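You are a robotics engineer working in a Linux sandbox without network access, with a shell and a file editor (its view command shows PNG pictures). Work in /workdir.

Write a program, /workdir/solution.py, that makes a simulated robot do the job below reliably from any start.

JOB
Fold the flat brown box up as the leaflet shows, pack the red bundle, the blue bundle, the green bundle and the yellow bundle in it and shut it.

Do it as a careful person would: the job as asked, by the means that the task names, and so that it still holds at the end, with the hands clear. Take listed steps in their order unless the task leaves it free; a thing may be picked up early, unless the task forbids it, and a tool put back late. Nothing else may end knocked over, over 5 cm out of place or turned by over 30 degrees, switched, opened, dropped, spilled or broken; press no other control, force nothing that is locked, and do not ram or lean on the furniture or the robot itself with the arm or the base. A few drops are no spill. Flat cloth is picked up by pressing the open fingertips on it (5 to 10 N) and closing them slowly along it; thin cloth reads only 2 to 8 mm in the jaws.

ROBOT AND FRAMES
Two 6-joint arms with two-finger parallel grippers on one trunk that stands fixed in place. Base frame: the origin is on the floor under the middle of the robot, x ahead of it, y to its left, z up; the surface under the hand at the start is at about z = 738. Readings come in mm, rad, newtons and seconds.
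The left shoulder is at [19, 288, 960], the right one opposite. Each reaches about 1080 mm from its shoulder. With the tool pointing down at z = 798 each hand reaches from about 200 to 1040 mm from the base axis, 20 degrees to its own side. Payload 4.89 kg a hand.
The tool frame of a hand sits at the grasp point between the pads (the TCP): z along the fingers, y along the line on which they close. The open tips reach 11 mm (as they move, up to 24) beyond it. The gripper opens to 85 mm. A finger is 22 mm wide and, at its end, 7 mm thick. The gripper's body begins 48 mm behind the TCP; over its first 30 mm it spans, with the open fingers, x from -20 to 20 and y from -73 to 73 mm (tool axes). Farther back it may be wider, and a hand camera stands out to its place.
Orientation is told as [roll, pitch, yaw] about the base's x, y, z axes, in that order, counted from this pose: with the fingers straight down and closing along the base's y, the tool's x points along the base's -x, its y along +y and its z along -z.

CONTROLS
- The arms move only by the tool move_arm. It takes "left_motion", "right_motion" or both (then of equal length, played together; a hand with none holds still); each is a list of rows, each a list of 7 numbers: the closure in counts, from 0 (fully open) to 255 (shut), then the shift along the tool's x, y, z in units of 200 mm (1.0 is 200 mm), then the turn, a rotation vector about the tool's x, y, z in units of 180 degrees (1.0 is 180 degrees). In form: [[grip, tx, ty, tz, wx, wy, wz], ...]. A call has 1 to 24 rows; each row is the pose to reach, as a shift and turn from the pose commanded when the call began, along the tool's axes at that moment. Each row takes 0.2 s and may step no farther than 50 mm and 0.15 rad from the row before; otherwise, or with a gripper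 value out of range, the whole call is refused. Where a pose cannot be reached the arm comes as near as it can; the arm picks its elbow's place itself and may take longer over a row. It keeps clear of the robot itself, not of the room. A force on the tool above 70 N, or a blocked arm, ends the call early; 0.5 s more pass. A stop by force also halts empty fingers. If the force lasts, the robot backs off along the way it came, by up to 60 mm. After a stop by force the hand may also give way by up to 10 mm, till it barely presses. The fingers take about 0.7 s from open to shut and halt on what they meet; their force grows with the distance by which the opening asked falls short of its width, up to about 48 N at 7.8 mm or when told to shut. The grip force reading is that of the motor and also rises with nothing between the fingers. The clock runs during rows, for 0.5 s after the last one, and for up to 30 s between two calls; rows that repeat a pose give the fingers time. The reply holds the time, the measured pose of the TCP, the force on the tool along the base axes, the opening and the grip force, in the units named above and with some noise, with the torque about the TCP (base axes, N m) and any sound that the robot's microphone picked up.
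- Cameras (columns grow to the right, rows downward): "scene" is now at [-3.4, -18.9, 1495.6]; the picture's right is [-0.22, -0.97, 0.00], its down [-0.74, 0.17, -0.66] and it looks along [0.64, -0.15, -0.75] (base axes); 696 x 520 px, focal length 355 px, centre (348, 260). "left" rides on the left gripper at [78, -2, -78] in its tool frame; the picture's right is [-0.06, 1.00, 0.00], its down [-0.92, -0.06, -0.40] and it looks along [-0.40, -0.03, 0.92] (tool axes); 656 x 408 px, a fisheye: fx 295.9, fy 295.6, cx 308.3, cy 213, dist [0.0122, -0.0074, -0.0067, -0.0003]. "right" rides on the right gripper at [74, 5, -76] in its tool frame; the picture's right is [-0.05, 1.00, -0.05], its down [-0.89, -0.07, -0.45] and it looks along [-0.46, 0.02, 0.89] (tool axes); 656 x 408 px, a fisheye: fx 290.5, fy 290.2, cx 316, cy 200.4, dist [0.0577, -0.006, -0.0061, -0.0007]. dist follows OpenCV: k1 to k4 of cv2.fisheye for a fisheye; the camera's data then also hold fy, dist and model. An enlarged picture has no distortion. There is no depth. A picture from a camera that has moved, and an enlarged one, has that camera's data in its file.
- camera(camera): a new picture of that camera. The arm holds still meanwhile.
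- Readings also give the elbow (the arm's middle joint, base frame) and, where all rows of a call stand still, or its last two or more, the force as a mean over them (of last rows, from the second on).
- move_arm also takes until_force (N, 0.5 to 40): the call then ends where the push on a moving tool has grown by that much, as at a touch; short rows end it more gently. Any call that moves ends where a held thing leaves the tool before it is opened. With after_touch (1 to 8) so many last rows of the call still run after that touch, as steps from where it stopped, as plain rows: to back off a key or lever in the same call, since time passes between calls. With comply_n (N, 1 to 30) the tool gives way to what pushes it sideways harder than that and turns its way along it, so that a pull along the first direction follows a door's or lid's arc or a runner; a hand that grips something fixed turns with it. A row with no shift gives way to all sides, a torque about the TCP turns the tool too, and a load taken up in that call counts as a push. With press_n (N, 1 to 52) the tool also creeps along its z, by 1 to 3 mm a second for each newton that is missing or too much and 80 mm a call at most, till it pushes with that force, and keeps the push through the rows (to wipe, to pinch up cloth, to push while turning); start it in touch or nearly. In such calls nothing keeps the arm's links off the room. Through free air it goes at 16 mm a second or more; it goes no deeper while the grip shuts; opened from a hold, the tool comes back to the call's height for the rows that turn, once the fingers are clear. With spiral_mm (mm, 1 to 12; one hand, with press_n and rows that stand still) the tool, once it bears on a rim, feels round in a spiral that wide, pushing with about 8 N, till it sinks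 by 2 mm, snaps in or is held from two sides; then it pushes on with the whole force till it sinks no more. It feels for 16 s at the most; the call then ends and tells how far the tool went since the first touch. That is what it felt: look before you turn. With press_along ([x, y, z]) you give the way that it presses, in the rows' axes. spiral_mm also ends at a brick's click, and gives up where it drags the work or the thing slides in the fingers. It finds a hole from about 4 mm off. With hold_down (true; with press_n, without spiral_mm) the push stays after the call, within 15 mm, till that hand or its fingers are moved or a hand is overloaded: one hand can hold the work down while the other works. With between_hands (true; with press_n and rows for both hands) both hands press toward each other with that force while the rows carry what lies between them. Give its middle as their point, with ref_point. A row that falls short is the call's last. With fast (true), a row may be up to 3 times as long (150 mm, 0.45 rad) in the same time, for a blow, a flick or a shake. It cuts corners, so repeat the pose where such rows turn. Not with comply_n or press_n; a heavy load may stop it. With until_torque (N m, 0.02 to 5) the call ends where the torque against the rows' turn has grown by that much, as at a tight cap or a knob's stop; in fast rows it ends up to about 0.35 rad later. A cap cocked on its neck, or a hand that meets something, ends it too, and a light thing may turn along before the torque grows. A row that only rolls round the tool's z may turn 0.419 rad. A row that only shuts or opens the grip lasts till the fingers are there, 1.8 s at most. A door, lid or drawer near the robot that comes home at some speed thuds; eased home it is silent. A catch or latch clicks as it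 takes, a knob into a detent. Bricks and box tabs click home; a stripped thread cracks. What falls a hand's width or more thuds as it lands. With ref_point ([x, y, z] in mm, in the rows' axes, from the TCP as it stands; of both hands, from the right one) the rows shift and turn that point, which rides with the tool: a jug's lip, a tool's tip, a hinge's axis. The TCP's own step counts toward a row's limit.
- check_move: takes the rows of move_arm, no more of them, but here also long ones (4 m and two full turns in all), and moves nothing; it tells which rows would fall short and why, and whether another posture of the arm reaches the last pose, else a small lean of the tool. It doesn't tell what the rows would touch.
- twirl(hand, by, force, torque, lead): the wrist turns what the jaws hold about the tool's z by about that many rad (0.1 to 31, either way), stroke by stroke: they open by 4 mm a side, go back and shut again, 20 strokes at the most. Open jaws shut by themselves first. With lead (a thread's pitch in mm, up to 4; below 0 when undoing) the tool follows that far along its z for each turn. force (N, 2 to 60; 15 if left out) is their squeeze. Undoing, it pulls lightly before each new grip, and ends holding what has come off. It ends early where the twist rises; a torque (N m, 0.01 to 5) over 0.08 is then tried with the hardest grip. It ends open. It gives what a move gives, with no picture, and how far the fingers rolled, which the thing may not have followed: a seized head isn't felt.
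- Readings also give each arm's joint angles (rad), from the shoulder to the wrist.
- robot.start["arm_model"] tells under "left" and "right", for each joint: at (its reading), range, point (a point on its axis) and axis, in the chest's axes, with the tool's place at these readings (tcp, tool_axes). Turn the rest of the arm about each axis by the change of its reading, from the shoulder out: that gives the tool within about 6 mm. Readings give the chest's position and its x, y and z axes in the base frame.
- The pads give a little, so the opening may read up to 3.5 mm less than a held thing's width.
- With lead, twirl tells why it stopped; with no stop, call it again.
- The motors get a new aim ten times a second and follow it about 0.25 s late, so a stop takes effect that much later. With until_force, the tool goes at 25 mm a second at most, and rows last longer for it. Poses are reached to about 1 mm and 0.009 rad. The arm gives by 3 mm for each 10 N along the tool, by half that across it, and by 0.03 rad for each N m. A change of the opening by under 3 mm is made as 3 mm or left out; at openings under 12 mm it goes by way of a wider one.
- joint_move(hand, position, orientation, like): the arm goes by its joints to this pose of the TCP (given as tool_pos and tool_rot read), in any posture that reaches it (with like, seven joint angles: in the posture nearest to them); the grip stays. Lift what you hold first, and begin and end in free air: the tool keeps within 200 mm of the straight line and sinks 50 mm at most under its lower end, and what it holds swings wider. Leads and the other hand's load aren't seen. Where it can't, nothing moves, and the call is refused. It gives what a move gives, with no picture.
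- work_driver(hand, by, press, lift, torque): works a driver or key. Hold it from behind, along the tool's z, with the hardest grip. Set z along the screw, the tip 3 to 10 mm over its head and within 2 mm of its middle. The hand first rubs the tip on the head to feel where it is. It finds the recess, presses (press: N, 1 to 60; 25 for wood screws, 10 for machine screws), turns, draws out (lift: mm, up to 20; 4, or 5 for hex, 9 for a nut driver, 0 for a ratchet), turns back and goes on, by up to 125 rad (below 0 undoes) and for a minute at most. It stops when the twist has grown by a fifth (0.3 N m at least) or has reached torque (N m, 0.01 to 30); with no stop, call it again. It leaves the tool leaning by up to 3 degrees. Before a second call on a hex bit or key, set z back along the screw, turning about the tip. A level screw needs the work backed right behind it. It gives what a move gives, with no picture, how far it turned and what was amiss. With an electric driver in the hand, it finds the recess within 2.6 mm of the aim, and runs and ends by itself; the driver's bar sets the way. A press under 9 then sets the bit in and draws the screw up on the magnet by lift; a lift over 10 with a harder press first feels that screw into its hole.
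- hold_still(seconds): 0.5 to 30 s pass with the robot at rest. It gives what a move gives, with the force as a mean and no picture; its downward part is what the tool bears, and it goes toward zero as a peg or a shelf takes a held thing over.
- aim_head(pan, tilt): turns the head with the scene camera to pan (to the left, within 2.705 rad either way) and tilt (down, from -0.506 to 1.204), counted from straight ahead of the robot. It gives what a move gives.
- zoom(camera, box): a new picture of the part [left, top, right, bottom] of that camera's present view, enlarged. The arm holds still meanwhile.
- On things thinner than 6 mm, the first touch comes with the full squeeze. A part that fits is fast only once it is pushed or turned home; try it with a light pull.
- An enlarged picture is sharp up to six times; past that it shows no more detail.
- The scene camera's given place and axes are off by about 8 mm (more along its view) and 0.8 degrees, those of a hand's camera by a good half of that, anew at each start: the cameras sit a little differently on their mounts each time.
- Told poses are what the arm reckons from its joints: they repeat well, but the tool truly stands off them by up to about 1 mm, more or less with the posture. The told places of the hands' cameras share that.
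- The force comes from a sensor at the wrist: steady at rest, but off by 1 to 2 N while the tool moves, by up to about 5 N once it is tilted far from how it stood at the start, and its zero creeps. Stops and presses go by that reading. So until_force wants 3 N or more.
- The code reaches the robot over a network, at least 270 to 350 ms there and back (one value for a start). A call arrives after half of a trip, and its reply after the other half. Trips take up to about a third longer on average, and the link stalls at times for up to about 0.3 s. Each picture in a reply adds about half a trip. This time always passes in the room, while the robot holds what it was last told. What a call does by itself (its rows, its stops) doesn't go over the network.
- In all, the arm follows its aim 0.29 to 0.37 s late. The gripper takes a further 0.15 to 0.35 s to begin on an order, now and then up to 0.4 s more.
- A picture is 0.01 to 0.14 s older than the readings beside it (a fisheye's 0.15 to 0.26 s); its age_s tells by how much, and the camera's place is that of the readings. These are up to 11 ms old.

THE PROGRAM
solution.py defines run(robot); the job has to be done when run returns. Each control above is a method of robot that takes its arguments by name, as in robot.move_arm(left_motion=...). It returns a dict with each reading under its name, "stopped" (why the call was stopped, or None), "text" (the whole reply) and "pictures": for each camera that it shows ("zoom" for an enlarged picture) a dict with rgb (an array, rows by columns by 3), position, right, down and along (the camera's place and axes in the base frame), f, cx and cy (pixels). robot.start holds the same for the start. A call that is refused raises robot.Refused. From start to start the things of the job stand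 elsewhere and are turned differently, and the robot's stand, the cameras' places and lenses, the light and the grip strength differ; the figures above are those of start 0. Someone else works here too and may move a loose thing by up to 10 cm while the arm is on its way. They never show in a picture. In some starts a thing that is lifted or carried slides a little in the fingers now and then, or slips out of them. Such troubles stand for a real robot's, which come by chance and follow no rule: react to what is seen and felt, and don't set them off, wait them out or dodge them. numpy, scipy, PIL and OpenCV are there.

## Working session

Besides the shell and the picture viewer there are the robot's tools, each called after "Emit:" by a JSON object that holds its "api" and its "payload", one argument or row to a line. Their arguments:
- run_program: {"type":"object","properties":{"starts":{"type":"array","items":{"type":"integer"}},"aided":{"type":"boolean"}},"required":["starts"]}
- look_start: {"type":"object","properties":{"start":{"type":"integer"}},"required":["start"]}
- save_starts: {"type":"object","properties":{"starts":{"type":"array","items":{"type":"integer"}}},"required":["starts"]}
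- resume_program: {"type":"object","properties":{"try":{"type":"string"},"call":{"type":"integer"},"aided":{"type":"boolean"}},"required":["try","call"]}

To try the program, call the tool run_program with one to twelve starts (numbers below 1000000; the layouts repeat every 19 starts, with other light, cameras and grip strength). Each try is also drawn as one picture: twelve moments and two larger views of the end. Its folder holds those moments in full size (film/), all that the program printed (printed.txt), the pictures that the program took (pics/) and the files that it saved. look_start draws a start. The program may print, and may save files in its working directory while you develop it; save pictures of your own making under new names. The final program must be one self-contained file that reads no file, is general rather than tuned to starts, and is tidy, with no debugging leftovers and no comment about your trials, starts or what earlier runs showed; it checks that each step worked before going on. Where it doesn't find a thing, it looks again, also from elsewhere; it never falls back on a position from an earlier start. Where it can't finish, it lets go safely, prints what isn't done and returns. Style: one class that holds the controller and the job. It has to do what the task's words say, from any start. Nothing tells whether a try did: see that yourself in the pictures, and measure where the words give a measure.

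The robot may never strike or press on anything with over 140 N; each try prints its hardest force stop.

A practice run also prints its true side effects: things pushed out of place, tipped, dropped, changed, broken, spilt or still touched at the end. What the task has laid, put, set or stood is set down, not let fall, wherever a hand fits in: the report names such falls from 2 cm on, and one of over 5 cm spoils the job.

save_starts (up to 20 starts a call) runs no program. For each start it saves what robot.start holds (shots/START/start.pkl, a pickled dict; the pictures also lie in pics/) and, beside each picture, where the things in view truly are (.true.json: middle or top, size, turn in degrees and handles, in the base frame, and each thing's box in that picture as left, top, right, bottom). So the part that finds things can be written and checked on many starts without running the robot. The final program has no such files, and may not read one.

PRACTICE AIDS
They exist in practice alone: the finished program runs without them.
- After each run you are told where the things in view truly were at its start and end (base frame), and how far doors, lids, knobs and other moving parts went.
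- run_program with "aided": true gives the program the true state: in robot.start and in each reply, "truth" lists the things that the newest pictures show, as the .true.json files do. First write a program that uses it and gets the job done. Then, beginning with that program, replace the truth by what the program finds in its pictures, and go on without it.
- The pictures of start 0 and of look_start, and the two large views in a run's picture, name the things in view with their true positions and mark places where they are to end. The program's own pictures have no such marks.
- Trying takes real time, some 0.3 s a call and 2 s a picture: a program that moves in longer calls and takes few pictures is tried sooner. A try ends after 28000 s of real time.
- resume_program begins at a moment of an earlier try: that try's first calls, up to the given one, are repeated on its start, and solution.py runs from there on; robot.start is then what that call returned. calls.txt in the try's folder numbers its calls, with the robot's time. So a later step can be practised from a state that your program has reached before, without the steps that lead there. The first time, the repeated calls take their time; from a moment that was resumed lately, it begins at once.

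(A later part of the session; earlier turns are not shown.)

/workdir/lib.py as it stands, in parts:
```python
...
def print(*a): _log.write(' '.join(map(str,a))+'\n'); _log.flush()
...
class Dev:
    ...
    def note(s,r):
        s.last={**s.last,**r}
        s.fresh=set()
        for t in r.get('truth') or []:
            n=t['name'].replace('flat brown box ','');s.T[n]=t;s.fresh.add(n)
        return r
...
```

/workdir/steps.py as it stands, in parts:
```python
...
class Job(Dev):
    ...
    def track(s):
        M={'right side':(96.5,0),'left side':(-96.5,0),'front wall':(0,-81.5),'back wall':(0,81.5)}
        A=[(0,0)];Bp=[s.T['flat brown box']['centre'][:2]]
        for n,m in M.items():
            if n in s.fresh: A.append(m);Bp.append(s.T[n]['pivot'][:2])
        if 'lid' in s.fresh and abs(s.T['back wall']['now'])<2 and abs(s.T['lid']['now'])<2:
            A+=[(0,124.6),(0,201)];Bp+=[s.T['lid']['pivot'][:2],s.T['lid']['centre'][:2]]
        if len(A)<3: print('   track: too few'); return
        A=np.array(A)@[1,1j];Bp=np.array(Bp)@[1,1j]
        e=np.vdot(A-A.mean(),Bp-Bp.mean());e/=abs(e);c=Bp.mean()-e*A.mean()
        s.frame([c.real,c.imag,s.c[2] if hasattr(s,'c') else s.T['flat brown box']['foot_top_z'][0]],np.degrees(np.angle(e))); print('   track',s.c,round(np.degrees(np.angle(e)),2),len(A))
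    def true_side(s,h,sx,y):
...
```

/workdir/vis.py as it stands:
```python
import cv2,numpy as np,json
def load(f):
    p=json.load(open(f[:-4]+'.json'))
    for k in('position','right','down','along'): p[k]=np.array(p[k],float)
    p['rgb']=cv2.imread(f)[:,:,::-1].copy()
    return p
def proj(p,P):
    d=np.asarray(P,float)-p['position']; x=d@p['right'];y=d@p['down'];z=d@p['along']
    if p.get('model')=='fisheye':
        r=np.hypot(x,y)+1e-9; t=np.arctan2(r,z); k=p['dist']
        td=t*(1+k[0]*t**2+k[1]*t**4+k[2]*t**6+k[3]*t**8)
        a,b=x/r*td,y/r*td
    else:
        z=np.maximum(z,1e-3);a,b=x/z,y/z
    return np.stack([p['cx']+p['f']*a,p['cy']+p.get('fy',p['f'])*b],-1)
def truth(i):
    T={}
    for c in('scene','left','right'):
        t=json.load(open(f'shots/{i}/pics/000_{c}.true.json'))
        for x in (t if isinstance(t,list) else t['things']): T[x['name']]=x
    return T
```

View /workdir/tmp/m.png

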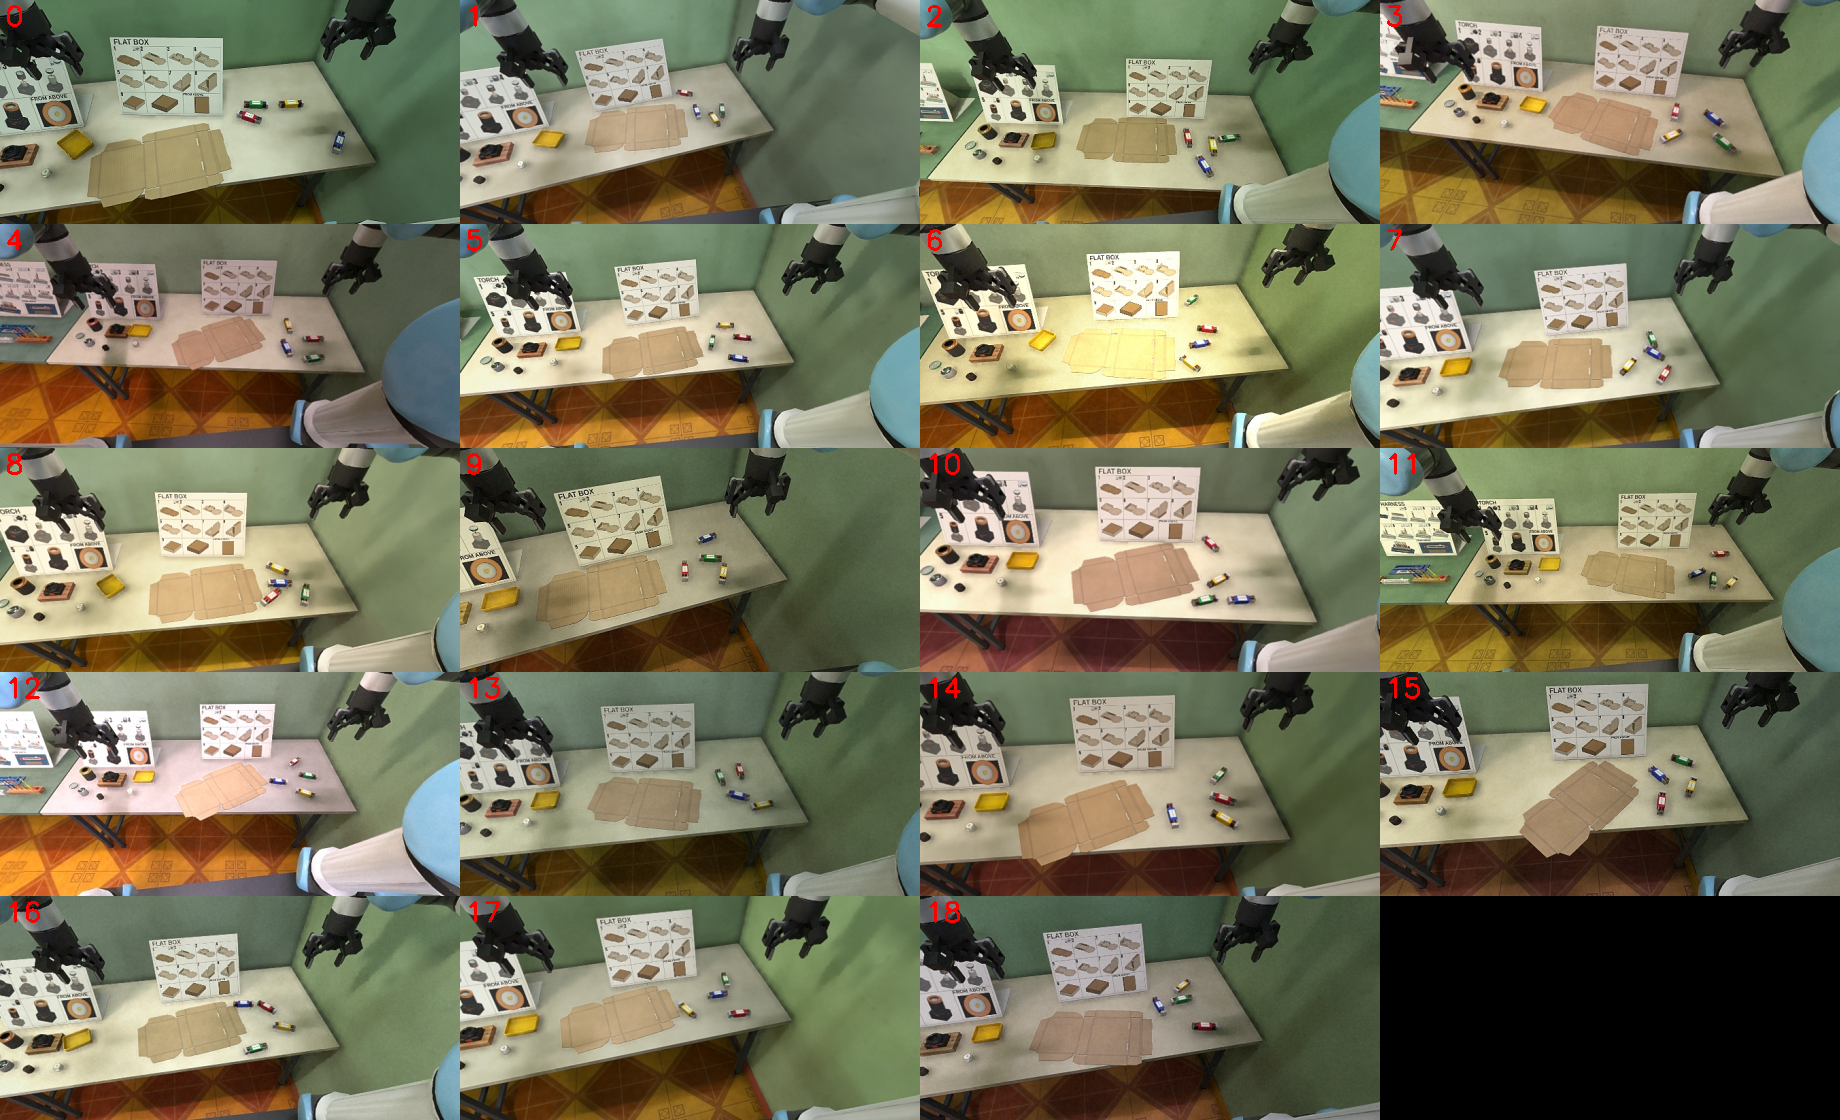

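```bash
cd /workdir && cat > tmp/tab.py <<'EOF'
import glob,cv2,numpy as np,sys,json
sys.path.insert(0,'/workdir')
from vis import *
ims=[];out={}
for i in range(19):
    d=glob.glob(f'runs/03[23]_start{i}')[0]; p=load(sorted(glob.glob(d+'/pics/*_scene.png'))[1])
    T=truth(i); T.update(truth(i+19))
    b=T['flat brown box']; z=b['foot_top_z'][0]
    xs=np.arange(1150,250,-4.);ys=np.arange(900,-1000,-4.)
    P=np.stack([*np.meshgrid(xs,ys,indexing='ij'),np.full((len(xs),len(ys)),z)],-1)
    uv=proj(p,P).astype(np.float32); im=cv2.remap(p['rgb'],uv[...,0],uv[...,1],cv2.INTER_LINEAR)[:,:,::-1].copy()
    cv2.putText(im,str(i),(5,25),0,.9,(0,0,255),2); ims.append(im)
    print(i,'f',round(p['f']),p['rgb'].shape,p.get('dist'),'box',b['centre'],b['yaw'],[(n,t['centre'],t.get('yaw')) for n,t in T.items() if n in('leaflet','yellow tray','new module')])
ims.append(ims[0]*0)
cv2.imwrite('tmp/m.png',np.vstack([np.hstack(ims[k:k+4]) for k in range(0,20,4)]))
EOF
python3 tmp/tab.py
```

```text
0 f 355 (520, 696, 3) None box [481.0, 111.0, 740.0] 9.0 [('leaflet', [783.0, 136.0, 871.0], -97.0)]
1 f 286 (520, 696, 3) None box [622.0, 85.0, 739.0] 1.0 [('leaflet', [879.0, 190.0, 871.0], -80.0)]
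2 f 272 (520, 696, 3) None box [549.0, -45.0, 732.0] -7.0 [('leaflet', [765.0, -201.0, 863.0], -98.0)]
3 f 314 (520, 696, 3) None box [614.0, -146.0, 747.0] -26.0 []
4 f 270 (520, 696, 3) None box [671.0, -118.0, 748.0] 18.0 []
5 f 287 (520, 696, 3) None box [625.0, 21.0, 732.0] 8.0 [('leaflet', [928.0, 34.0, 863.0], -85.0)]
6 f 315 (520, 696, 3) None box [594.0, -33.0, 751.0] -10.0 []
7 f 302 (520, 696, 3) None box [548.0, 67.0, 749.0] -4.0 [('leaflet', [826.0, -4.0, 880.0], -86.0)]
8 f 299 (520, 696, 3) None box [517.0, -53.0, 750.0] 4.0 [('leaflet', [819.0, 10.0, 881.0], -95.0)]
9 f 338 (520, 696, 3) None box [584.0, 182.0, 750.0] 10.0 []
10 f 345 (520, 696, 3) None box [593.0, -93.0, 751.0] 9.0 []
11 f 269 (520, 696, 3) None box [609.0, -252.0, 748.0] -18.0 []
12 f 268 (520, 696, 3) None box [671.0, -123.0, 744.0] 23.0 []
13 f 323 (520, 696, 3) None box [611.0, 20.0, 740.0] -13.0 [('leaflet', [910.0, 45.0, 871.0], -93.0)]
14 f 357 (520, 696, 3) None box [554.0, 92.0, 733.0] 18.0 []
15 f 359 (520, 696, 3) None box [629.0, -35.0, 736.0] 43.0 []
16 f 292 (520, 696, 3) None box [581.0, 6.0, 750.0] 11.0 []
17 f 336 (520, 696, 3) None box [668.0, 137.0, 745.0] 16.0 []
18 f 333 (520, 696, 3) None box [570.0, 58.0, 739.0] -8.0 []
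```

View /workdir/tmp/m.png

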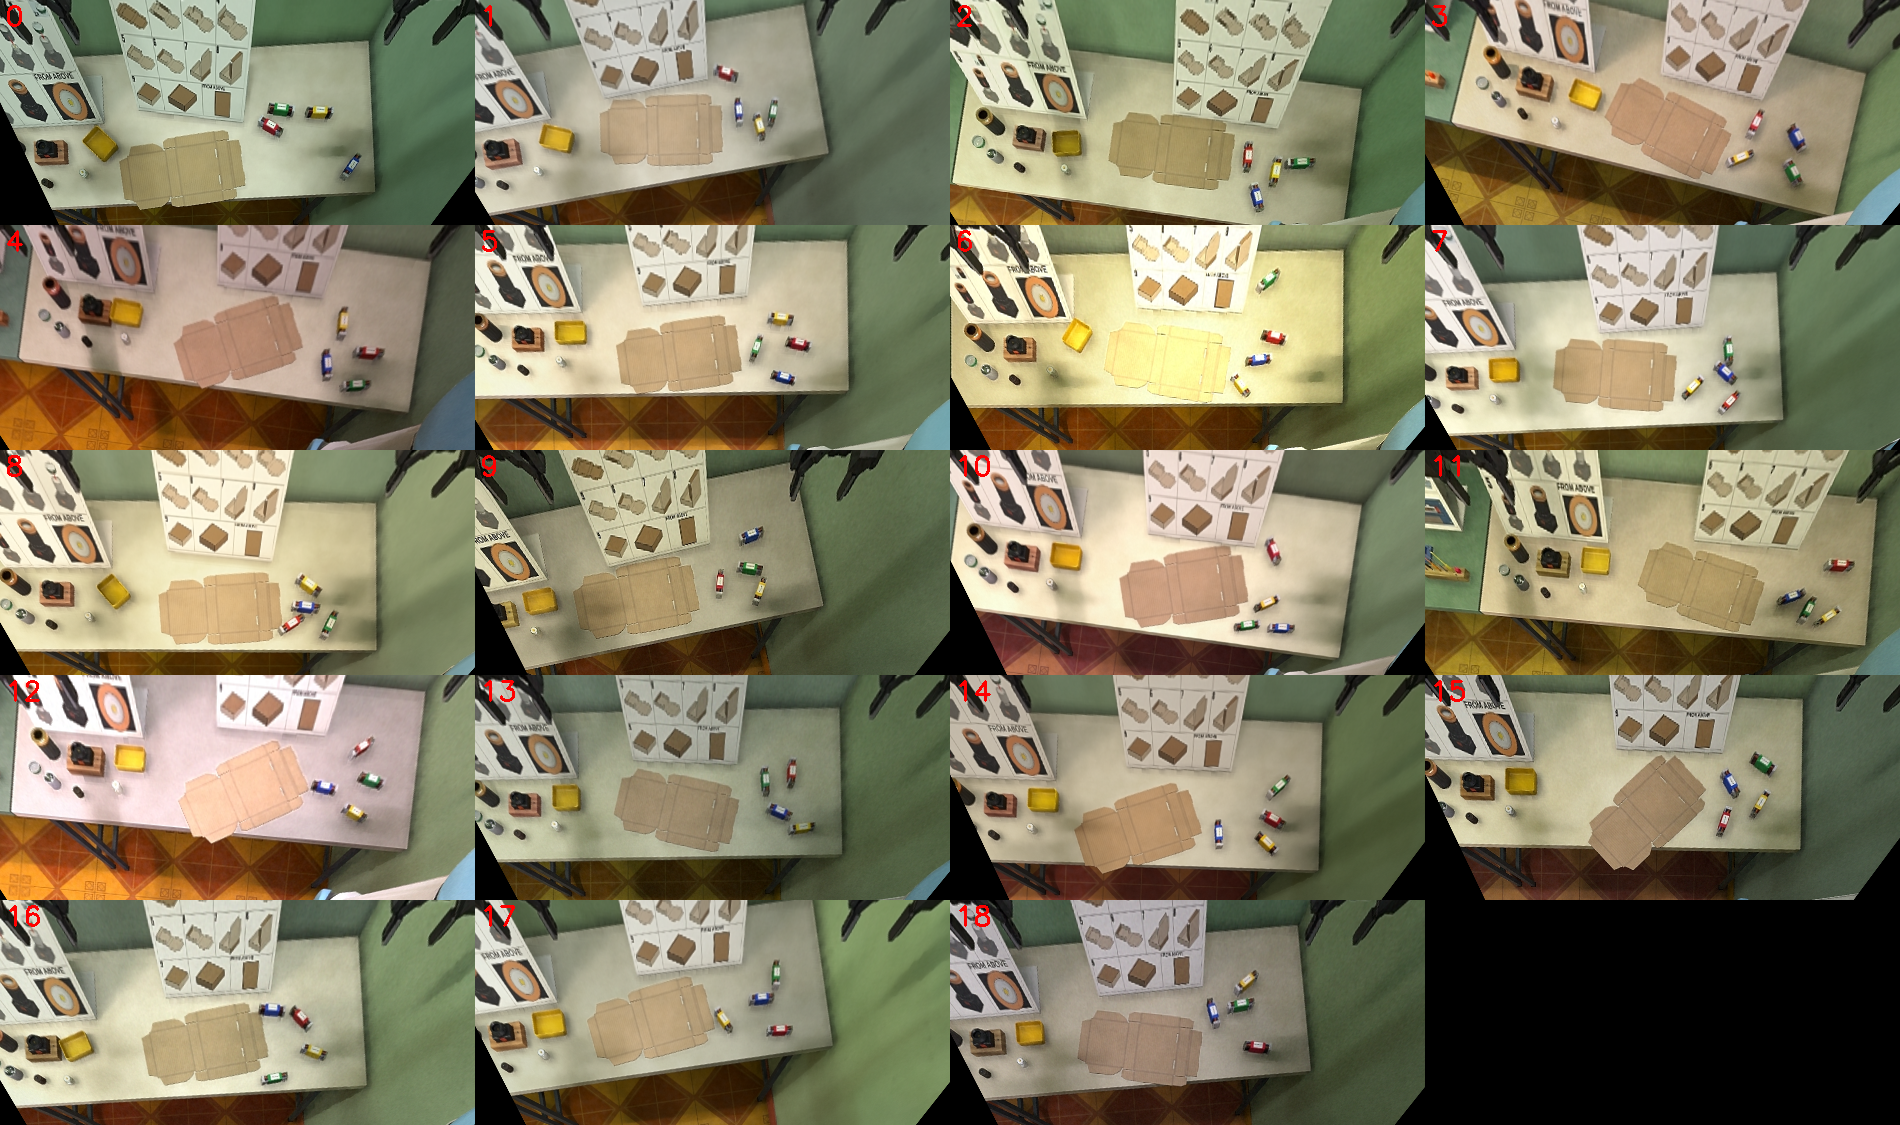

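```bash
cd /workdir
python3 - <<'EOF'
import pickle,cv2,numpy as np
rows=[]
for i in (0,1,6,9,17):
    D=pickle.load(open(f'survey/{i}.pkl','rb'))
    print(i,[(D[k]['rgb'].shape,round(D[k]['f'])) for k in('right0','blank')])
    rows.append(np.hstack([cv2.resize(D[k]['rgb'][:,:,::-1],(492,306),interpolation=cv2.INTER_AREA) for k in('right0','right2','right3')]+[cv2.resize(D['blank']['rgb'][:,:,::-1],(410,306),interpolation=cv2.INTER_AREA)]))
cv2.imwrite('tmp/m.png',np.vstack(rows))
print({k:(v if k not in('rgb','read') else 0) for k,v in D['right0'].items()})
EOF
```

```text
0 [((408, 656, 3), 290), ((520, 696, 3), 1055)]
1 [((408, 656, 3), 267), ((520, 696, 3), 1151)]
6 [((408, 656, 3), 290), ((520, 696, 3), 1114)]
9 [((408, 656, 3), 289), ((520, 696, 3), 1129)]
17 [((408, 656, 3), 300), ((520, 696, 3), 1180)]
{'position': array([ 671.6,  124. , 1035.1]), 'right': array([ 0.9708,  0.2385, -0.0262]), 'down': array([ 0.2274, -0.88  ,  0.417 ]), 'along': array([ 0.0763, -0.4109, -0.9085]), 'f': 299.5, 'cx': 325.8, 'cy': 198.2, 'fy': 299.2, 'dist': array([ 0.0387, -0.01  , -0.0013, -0.0014]), 'model': 'fisheye', 'age_s': 0.229, 'rgb': 0, 'read': 0}
```

View /workdir/tmp/m.png

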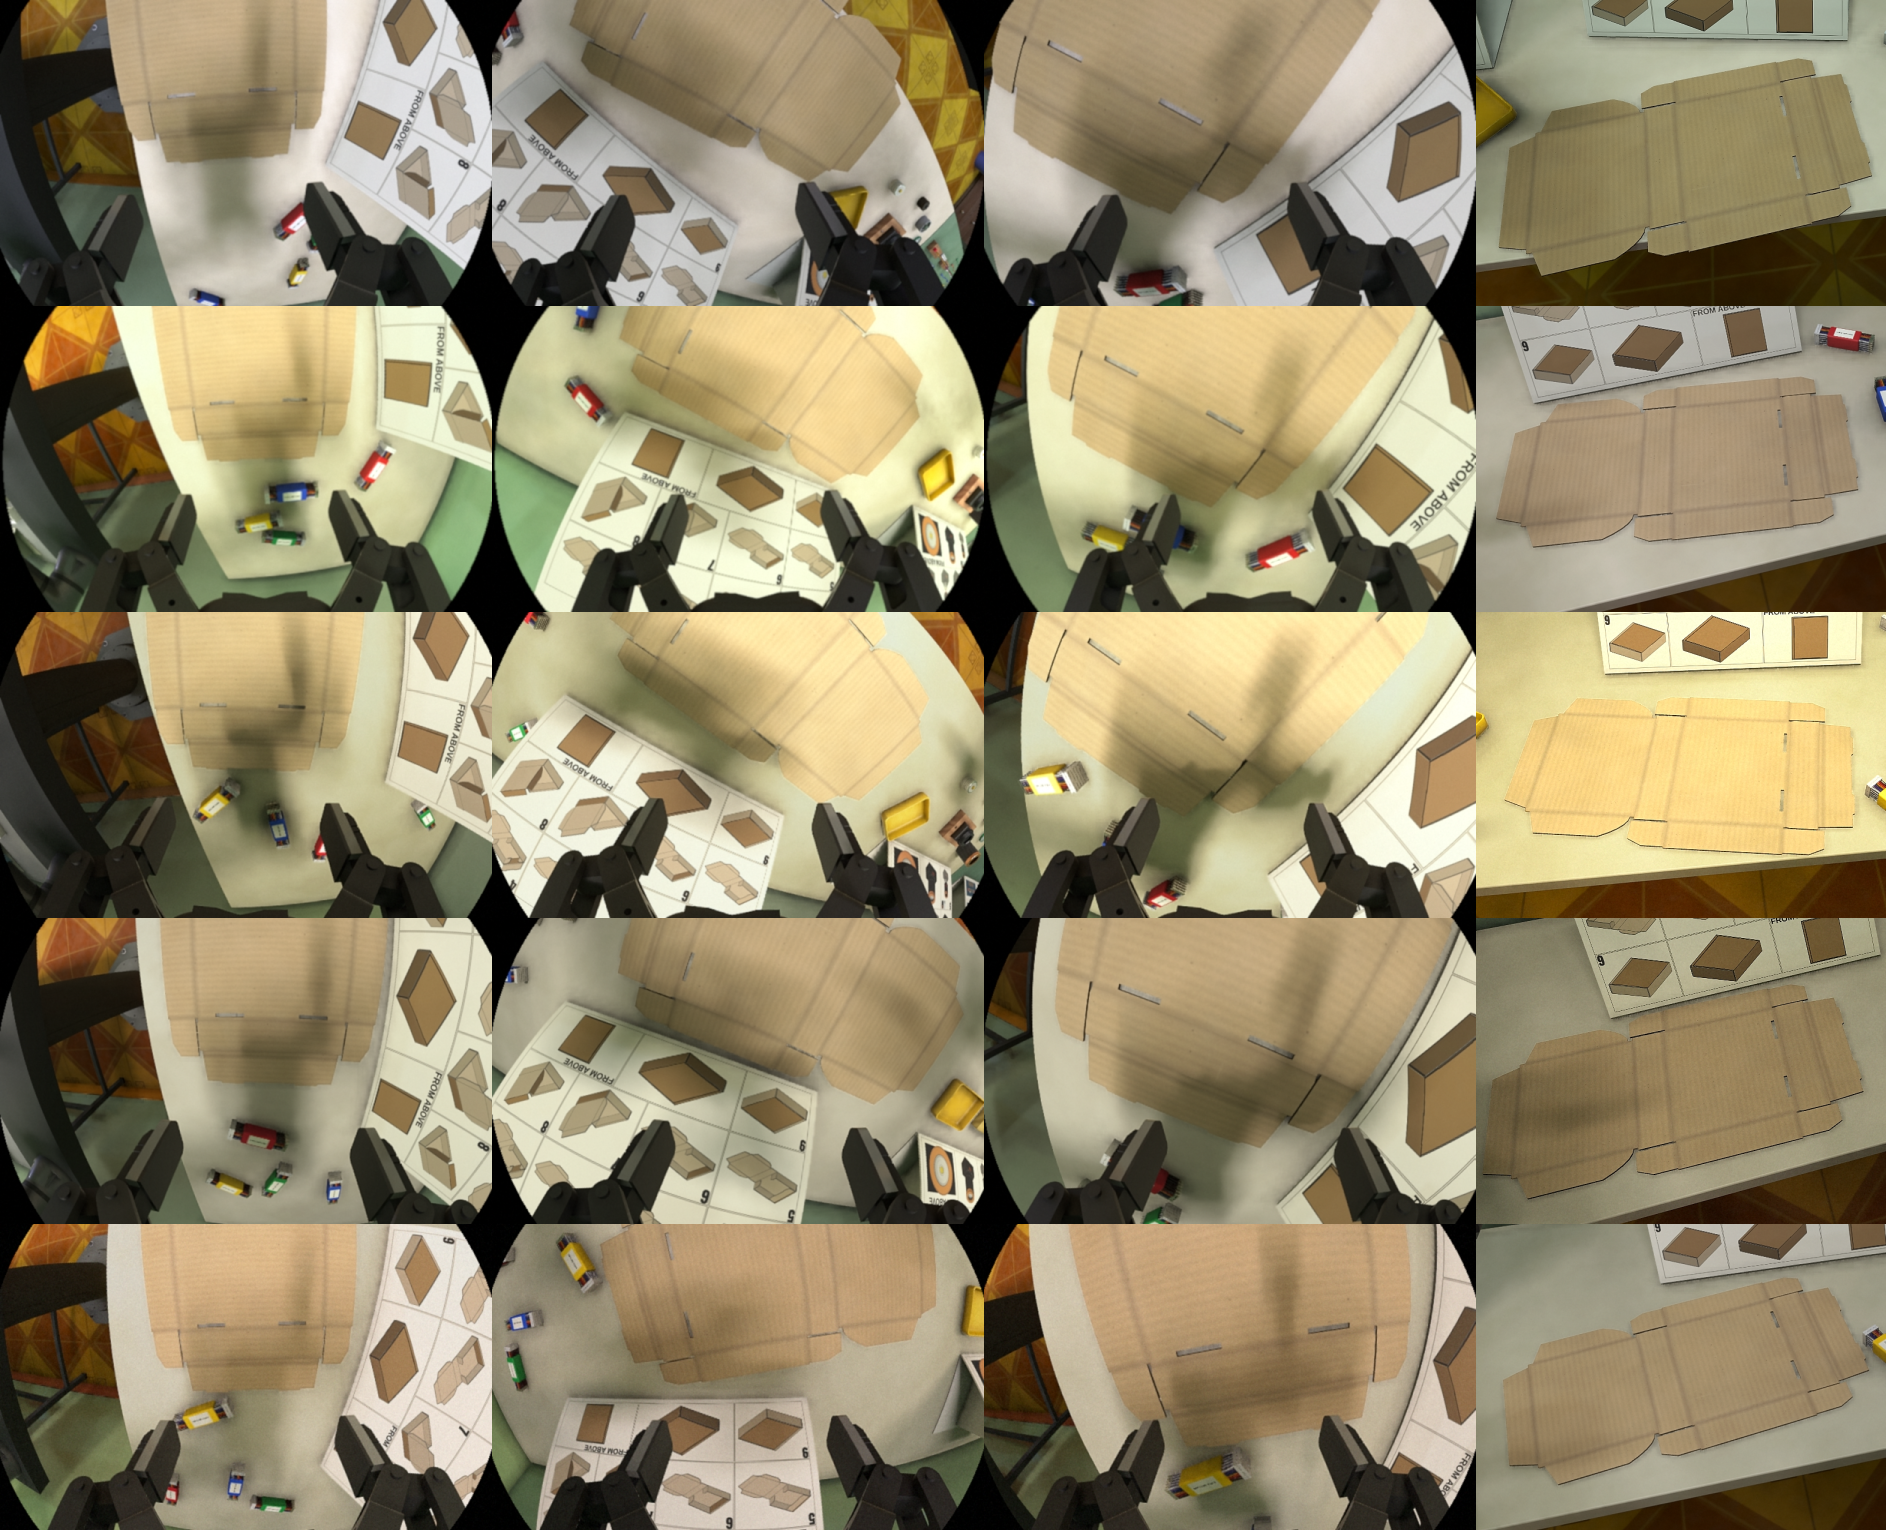

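```bash
cd /workdir && ls && cat lib.py && cat steps.py
```

```text
arm.py
exp
last.sh
lib.py
mont.py
pics
res.sh
runs
shots
solution.py
start0
steps.py
survey
tmp
vis.py
import numpy as np, json, pickle, time, cv2
from scipy.spatial.transform import Rotation as Rot
np.set_printoptions(precision=1,suppress=True,linewidth=200)
_log=open('log.txt','w')
def print(*a): _log.write(' '.join(map(str,a))+'\n'); _log.flush()
R0=np.diag([-1.,1,-1])
def rot(axis,deg):
    a=np.array({'x':(1,0,0),'y':(0,1,0),'z':(0,0,1)}.get(axis,axis) if isinstance(axis,str) else axis,float)
    return Rot.from_rotvec(a/np.linalg.norm(a)*np.radians(deg)).as_matrix()
def V(*a): return np.array(a,float)
class Dev:
    def __init__(s,robot):
        s.r=robot; s.last=robot.start; s.cmd={}; s.grip={}; s.T={}; s.n=0
        s.note(robot.start)
        for h in('left','right'):
            s.cmd[h]=s.pose(h); w=s.last[h+'_gripper_width']; s.grip[h]=255 if w<4 else max(0,round(255*(1-w/85.3)))
    def note(s,r):
        s.last={**s.last,**r}
        s.fresh=set()
        for t in r.get('truth') or []:
            n=t['name'].replace('flat brown box ','');s.T[n]=t;s.fresh.add(n)
        return r
    def call(s,name,**k):
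        s.n+=1
        return s.note(getattr(s.r,name)(**k))
    def pose(s,h):
        return V(*s.last[h+'_tool_pos']),Rot.from_euler('xyz',s.last[h+'_tool_rot']).as_matrix()@R0
    def force(s,h): return V(*s.last[h+'_force'])
    def frame(s,c,yaw): s.c=V(*c); s.B=rot('z',yaw)
    def W(s,p): return s.c+s.B@V(*p)
    def L(s,p): return s.B.T@(V(*p)-s.c)
    def tip(s,p,R,off=(0,0,24)):
        "pose with tool point off at box point p; R: box-frame rotation applied to the fingers-down pose"
        Rw=s.B@R@R0
        return s.W(p)-Rw@V(*off),Rw
    def at(s,h,off=(0,0,24)):
        p,R=s.pose(h); return s.L(p+R@V(*off))
    def interp(s,h,wps,step,turn):
        p0,Ra=s.cmd[h]; g=s.grip[h]; out=[]
        for w in wps:
            p1,Rb=w[:2]
            if len(w)>2: g=w[2]
            rv=Rot.from_matrix(Ra.T@Rb).as_rotvec()
            n=max(1,int(np.ceil(max(np.linalg.norm(p1-p0)/step,np.linalg.norm(rv)/turn))))
            for k in range(1,n+1): out.append((p0+(p1-p0)*k/n,Ra@Rot.from_rotvec(rv*k/n).as_matrix(),g))
            p0,Ra=p1,Rb
        return out
    def move(s,left=None,right=None,step=40,turn=0.14,**opt):
        P={h:s.interp(h,w,step,turn) for h,w in(('left',left),('right',right)) if w}
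        n=max(map(len,P.values()))
        for h in P: P[h]+=[P[h][-1]]*(n-len(P[h]))
        i=0
        while i<n:
            a={}
            for h in P:
                p0,Ra=s.cmd[h]
                a[h+'_motion']=[[float(g),*map(float,Ra.T@(p-p0)/200),*map(float,Rot.from_matrix(Ra.T@R).as_rotvec()/np.pi)] for p,R,g in P[h][i:i+24]]
            r=s.call('move_arm',**a,**opt)
            for h in P:
                e=P[h][i:i+24][-1]; s.cmd[h]=e[:2]; s.grip[h]=e[2]
                if r['stopped'] or 'press_n' in opt: s.cmd[h]=s.pose(h)
                elif np.linalg.norm(s.pose(h)[0]-e[0])>12: print('   !! short',h,s.pose(h)[0]-e[0])
            s.extra(r)
            if r['stopped'] and 'held thing left' in r['stopped']: i+=int(r['stopped'].split()[3]); continue
            if r['stopped']:
                assert 'until_force' in opt or 'until_torque' in opt, r['stopped']
                break
            i+=24
        return r
    def extra(s,r):
        x=[l for l in r['text'].split('\n') if not l.startswith(('time_s','left_','right_','chest','head','left joints allow','right joints allow','stopped in','stops so far'))]
        if x or (r['stopped'] and 'as much as was asked' not in r['stopped']): print('   >>',s.n,(r['stopped'] or '')[:90],'|',' / '.join(x)[:400])
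    def sync(s,h): s.cmd[h]=s.pose(h)
    off=(0,0,24)
    def show(s,tag,h=None,parts=()):
        o=f'[{s.n}] {tag} t={s.last["time_s"]}'
        for k in ([h] if h else []): o+=f' {k[0]} {s.at(k,s.off)} F{s.B.T@s.force(k)} w{s.last[k+"_gripper_width"]}'
        for n in parts:
            if n in s.T: o+=f' {"".join(x[0] for x in n.split())}={s.T[n].get("now")}'+('' if n in s.fresh else '?')
        if 'flat brown box' in s.fresh:
            b=s.T['flat brown box'];o+=f' box{s.L(b["centre"])} {b["yaw"]} t{b["tilt"]}'
        print(o)
    def angles(s):
        print('   ',{n:t['now'] for n,t in s.T.items() if 'now' in t and n in s.fresh})
    def zoomat(s,P,half,cam='scene'):
        if cam!='scene' or not hasattr(s,'sc'):
            p=s.call('camera',camera=cam)['pictures'][cam]
            if cam=='scene': s.sc=p
        else: p=s.sc
        d=V(*P)-p['position'];x,y,z=d@p['right'],d@p['down'],d@p['along'];H,Wd=p['rgb'].shape[:2]
        if cam=='scene': a,b=x/z,y/z
        else:
            r=np.hypot(x,y);t=np.arctan2(r,z);t*=1+p['dist'][0]*t*t;a,b=x/r*t,y/r*t
        u,v=p['cx']+p['f']*a,p['cy']+p['f']*b;w=half*p['f']/np.linalg.norm(d);hh=w*H/Wd
        return s.call('zoom',camera=cam,box=[int(max(0,u-w)),int(max(0,v-hh)),int(min(Wd,u+w)),int(min(H,v+hh))])['pictures']['zoom']
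    def snap(s,name,P,half=150,cam='scene'):
        p=s.zoomat(P,half,cam); cv2.imwrite(f's_{name}.png',p['rgb'][:,:,::-1]); return p
    def hold(s,h,p,R,f=20,g=255,off=(0,0,24)):
        s.move(**{h:[(*s.tip((p[0],p[1],110),R,off),g),s.tip((p[0],p[1],p[2]+8),R,off)]})
        s.move(**{h:[s.tip((p[0],p[1],p[2]-8),R,off)]},step=2,until_force=4)
        P,Rw=s.cmd[h]; s.move(**{h:[(P,Rw)]*3},press_n=f,hold_down=True,press_along=list(Rw.T@V(0,0,-1))); s.show('hold',h)
    def up(s,h,dz=80,g=None):
        P,R=s.cmd[h]; s.move(**{h:[(P+V(0,0,dz),R)]})
I=np.eye(3)
def cs(a): return np.cos(np.radians(a)),np.sin(np.radians(a))
def run(robot):
    import traceback
    try: main(robot)
    except Exception: print(traceback.format_exc()[-600:])
def reach(w): return 24+np.sqrt(57.15**2-(w/2-6.2)**2)-56.81
def cnt(w): return float(np.clip(255*(1-w/85.3),0,255))
X,Y,Z=np.eye(3)
class Job(Dev):
    def P(s,p,yaw,w=0,lean=None,d=(0,0,0)):
        "tips' middle shifted by d (box axes, before the lean) is at p"
        L=I if lean is None else lean
        R=s.B@L@rot('z',yaw)@R0
        return s.W(V(*p)-L@V(*d))-R[:,2]*reach(w),R,cnt(w)
    def tips(s,h,d=(0,0,0)):
        return s.at(h,(0,0,reach(s.last[h+'_gripper_width'])))+V(*d)
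    def st(s,tag,h,*parts):
        s.off=(0,0,reach(s.last[h+'_gripper_width'])); s.show(tag,h,parts)
    def go(s,h,wps,**k): return s.move(**{h:wps},**k)
    def press(s,h,f):
        P,R=s.cmd[h]; s.go(h,[(P,R)]*3,press_n=f,hold_down=True,press_along=list(R.T@V(0,0,-1)))
    def hold_floor(s,h,p,deg=40,w=40,f=50):
        sg=1 if h=='left' else -1
        k=dict(yaw=90*sg,w=w,lean=rot('x',-deg*sg))
        z=3+9*cs(deg)[1]
        s.go(h,[s.P((*p,110),**k),s.P((*p,z+6),**k)])
        s.go(h,[s.P((*p,z-8),**k)],step=3,until_force=4); s.st('touch',h)
        s.press(h,f); s.st('hold',h)
    def air(s,h,wps,**k):
        r=s.go(h,wps+wps[-1:],**k); p,R=s.cmd[h]; q,Q=s.pose(h)
        g=1 if np.linalg.norm(q-p)>2 else 0.6
        s.cmd[h]=(p+g*(q-p),R@Rot.from_rotvec(g*Rot.from_matrix(R.T@Q).as_rotvec()).as_matrix())
        return r
    def pry(s,h,hinge,o,r,yaw,name,top=45,want=20):
        hinge=V(*hinge,0); k=dict(yaw=yaw,d=-6.5*o)
        s.air(h,[s.P(hinge+o*(r+6)+Z*70,**k),s.P(hinge+o*(r+6)+Z*6,**k)])
        f0=s.force(h); q=r-9
        s.go(h,[s.P(hinge+o*(r+4),**k),s.P(hinge+o*r-Z*0.3,**k)]+[s.P(hinge+o*q-Z*0.8,**k)]*3,step=4); s.st('edge',h,name)
        f=(s.B.T@(s.force(h)-f0))@o
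        q-=np.clip((want-f)/2.2,-3,4)
        s.go(h,[s.P(hinge+o*q-Z*0.8,**k)]*2+[s.P(hinge+o*(r*cs(a)[0]+q-r)+Z*((r-3)*cs(a)[1]-0.8),**k) for a in (top/4,top/2,top*3/4,top)],step=9); s.st('pried',h,name)
        s.go(h,[s.P(hinge+o*(r*cs(top)[0]-1)+Z*(r*cs(top)[1]+1),**k),s.P(hinge+o*(r+8)+Z*(r*cs(top)[1]-3),**k)],step=7); s.st('rel',h,name)
        assert s.T[name]['now']>8
        return f
    def side(s,h,sx,y,yaw):
        name='right side' if sx>0 else 'left side'; o=X*sx; hinge=V(96.5*sx,y,1.5)
        print('err',s.pry(h,hinge[:2],o,43.2,yaw,name))
        s.track()
        w=56;k=dict(yaw=yaw,w=w,d=o*w/2,lean=rot('y',4*sx))
        pt=lambda a,r,dz=0: s.P(hinge+o*(r*cs(a)[0]+1.5*cs(a)[1])+Z*(r*cs(a)[1]-1.5*cs(a)[0]+dz),**k)
        s.go(h,[pt(0,50,40)]*3+[pt(0,50,2)],step=20); s.st('down',h,name)
        s.go(h,[pt(15,42,-9),pt(30,42,-9),pt(45,42,-9),pt(60,42,-9),pt(75,42,-8),pt(90,35),pt(105,35),pt(120,35),pt(140,35),pt(159,35)],step=8); s.st('over',h,name)
        s.call('hold_still',seconds=7); s.st('over',h,name,name[:-4]+'back ear')
        s.go(h,[pt(140,35),pt(115,36),pt(95,36),pt(75,40,-6),pt(65,43,-8),pt(65,43,35)],step=14); s.st('rel',h,name)
    def ear(s,h,sx,sy,yaw):
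        sd='right' if sx>0 else 'left'; N=(sd+' side',sd+(' back ear' if sy>0 else ' front ear'))
        def pt(x,y,z=22,w=42): return s.P((sx*(x+w/2),sy*y,z),yaw,w)
        s.go(h,[pt(150,130,70),pt(150,130,20),pt(140,116,20)])
        s.go(h,[pt(100,114,20),pt(80,108),pt(73,96),pt(73,88)],step=10); s.st('ear90',h,*N)
        s.go(h,[pt(73,66),pt(73,60,w=28),pt(76,48,w=24),pt(76,48,w=24),pt(76,48,w=24)],step=10); s.st('ear150',h,*N)
        s.go(h,[pt(68,60,24,w=42),pt(65,75,35),pt(65,80,70)],step=12); s.st('rel',h,*N)
    def unhold(s,h,dz=70):
        P,R=s.cmd[h]; s.air(h,[(P+Z*(dz+18),R)])
    def track(s):
        M={'right side':(96.5,0),'left side':(-96.5,0),'front wall':(0,-81.5),'back wall':(0,81.5)}
        A=[(0,0)];Bp=[s.T['flat brown box']['centre'][:2]]
        for n,m in M.items():
            if n in s.fresh: A.append(m);Bp.append(s.T[n]['pivot'][:2])
        if 'lid' in s.fresh and abs(s.T['back wall']['now'])<2 and abs(s.T['lid']['now'])<2:
            A+=[(0,124.6),(0,201)];Bp+=[s.T['lid']['pivot'][:2],s.T['lid']['centre'][:2]]
        if len(A)<3: print('   track: too few'); return
        A=np.array(A)@[1,1j];Bp=np.array(Bp)@[1,1j]
        e=np.vdot(A-A.mean(),Bp-Bp.mean());e/=abs(e);c=Bp.mean()-e*A.mean()
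        s.frame([c.real,c.imag,s.c[2] if hasattr(s,'c') else s.T['flat brown box']['foot_top_z'][0]],np.degrees(np.angle(e))); print('   track',s.c,round(np.degrees(np.angle(e)),2),len(A))
    def true_side(s,h,sx,y):
        pt=lambda x,z: s.P((sx*(x-21),y,z),-90,42)
        s.go(h,[pt(116,62),pt(116,30),pt(100,30),pt(94,30),pt(94,30),pt(110,30),pt(110,70)],step=15); s.st('true',h,'right side' if sx>0 else 'left side')
    def fold(s,h,hinge,o,r,yaw,name,top,lean=4):
        s.pry(h,hinge,o,r,yaw,name,want=17); s.track(); hinge=V(*hinge,1.5)
        w=r+13;k=dict(yaw=yaw,w=w,d=o*w/2,lean=rot(np.cross(Z,o),lean)); c=r-8
        pt=lambda a,r,dz=0: s.P(hinge+o*(r*cs(a)[0]+1.5*cs(a)[1])+Z*(r*cs(a)[1]-1.5*cs(a)[0]+dz),**k)
        s.go(h,[pt(0,r+7,40)]*3+[pt(0,r+7,2+lean/9)],step=20)
        s.go(h,[pt(a,r-1,-r/5) for a in (17,30,45,60,75)]+[pt(a,c) for a in range(90,top,15)]+[pt(top,c)]*2,step=8); s.st('over',h,name)
        s.call('hold_still',seconds=6); s.st('over',h,name)
        s.go(h,[pt(a,c) for a in range(top-20,90,-20)]+[pt(75,r-3,-6),pt(65,r,-8),pt(65,r,35)],step=14); s.st('rel',h,name)
```

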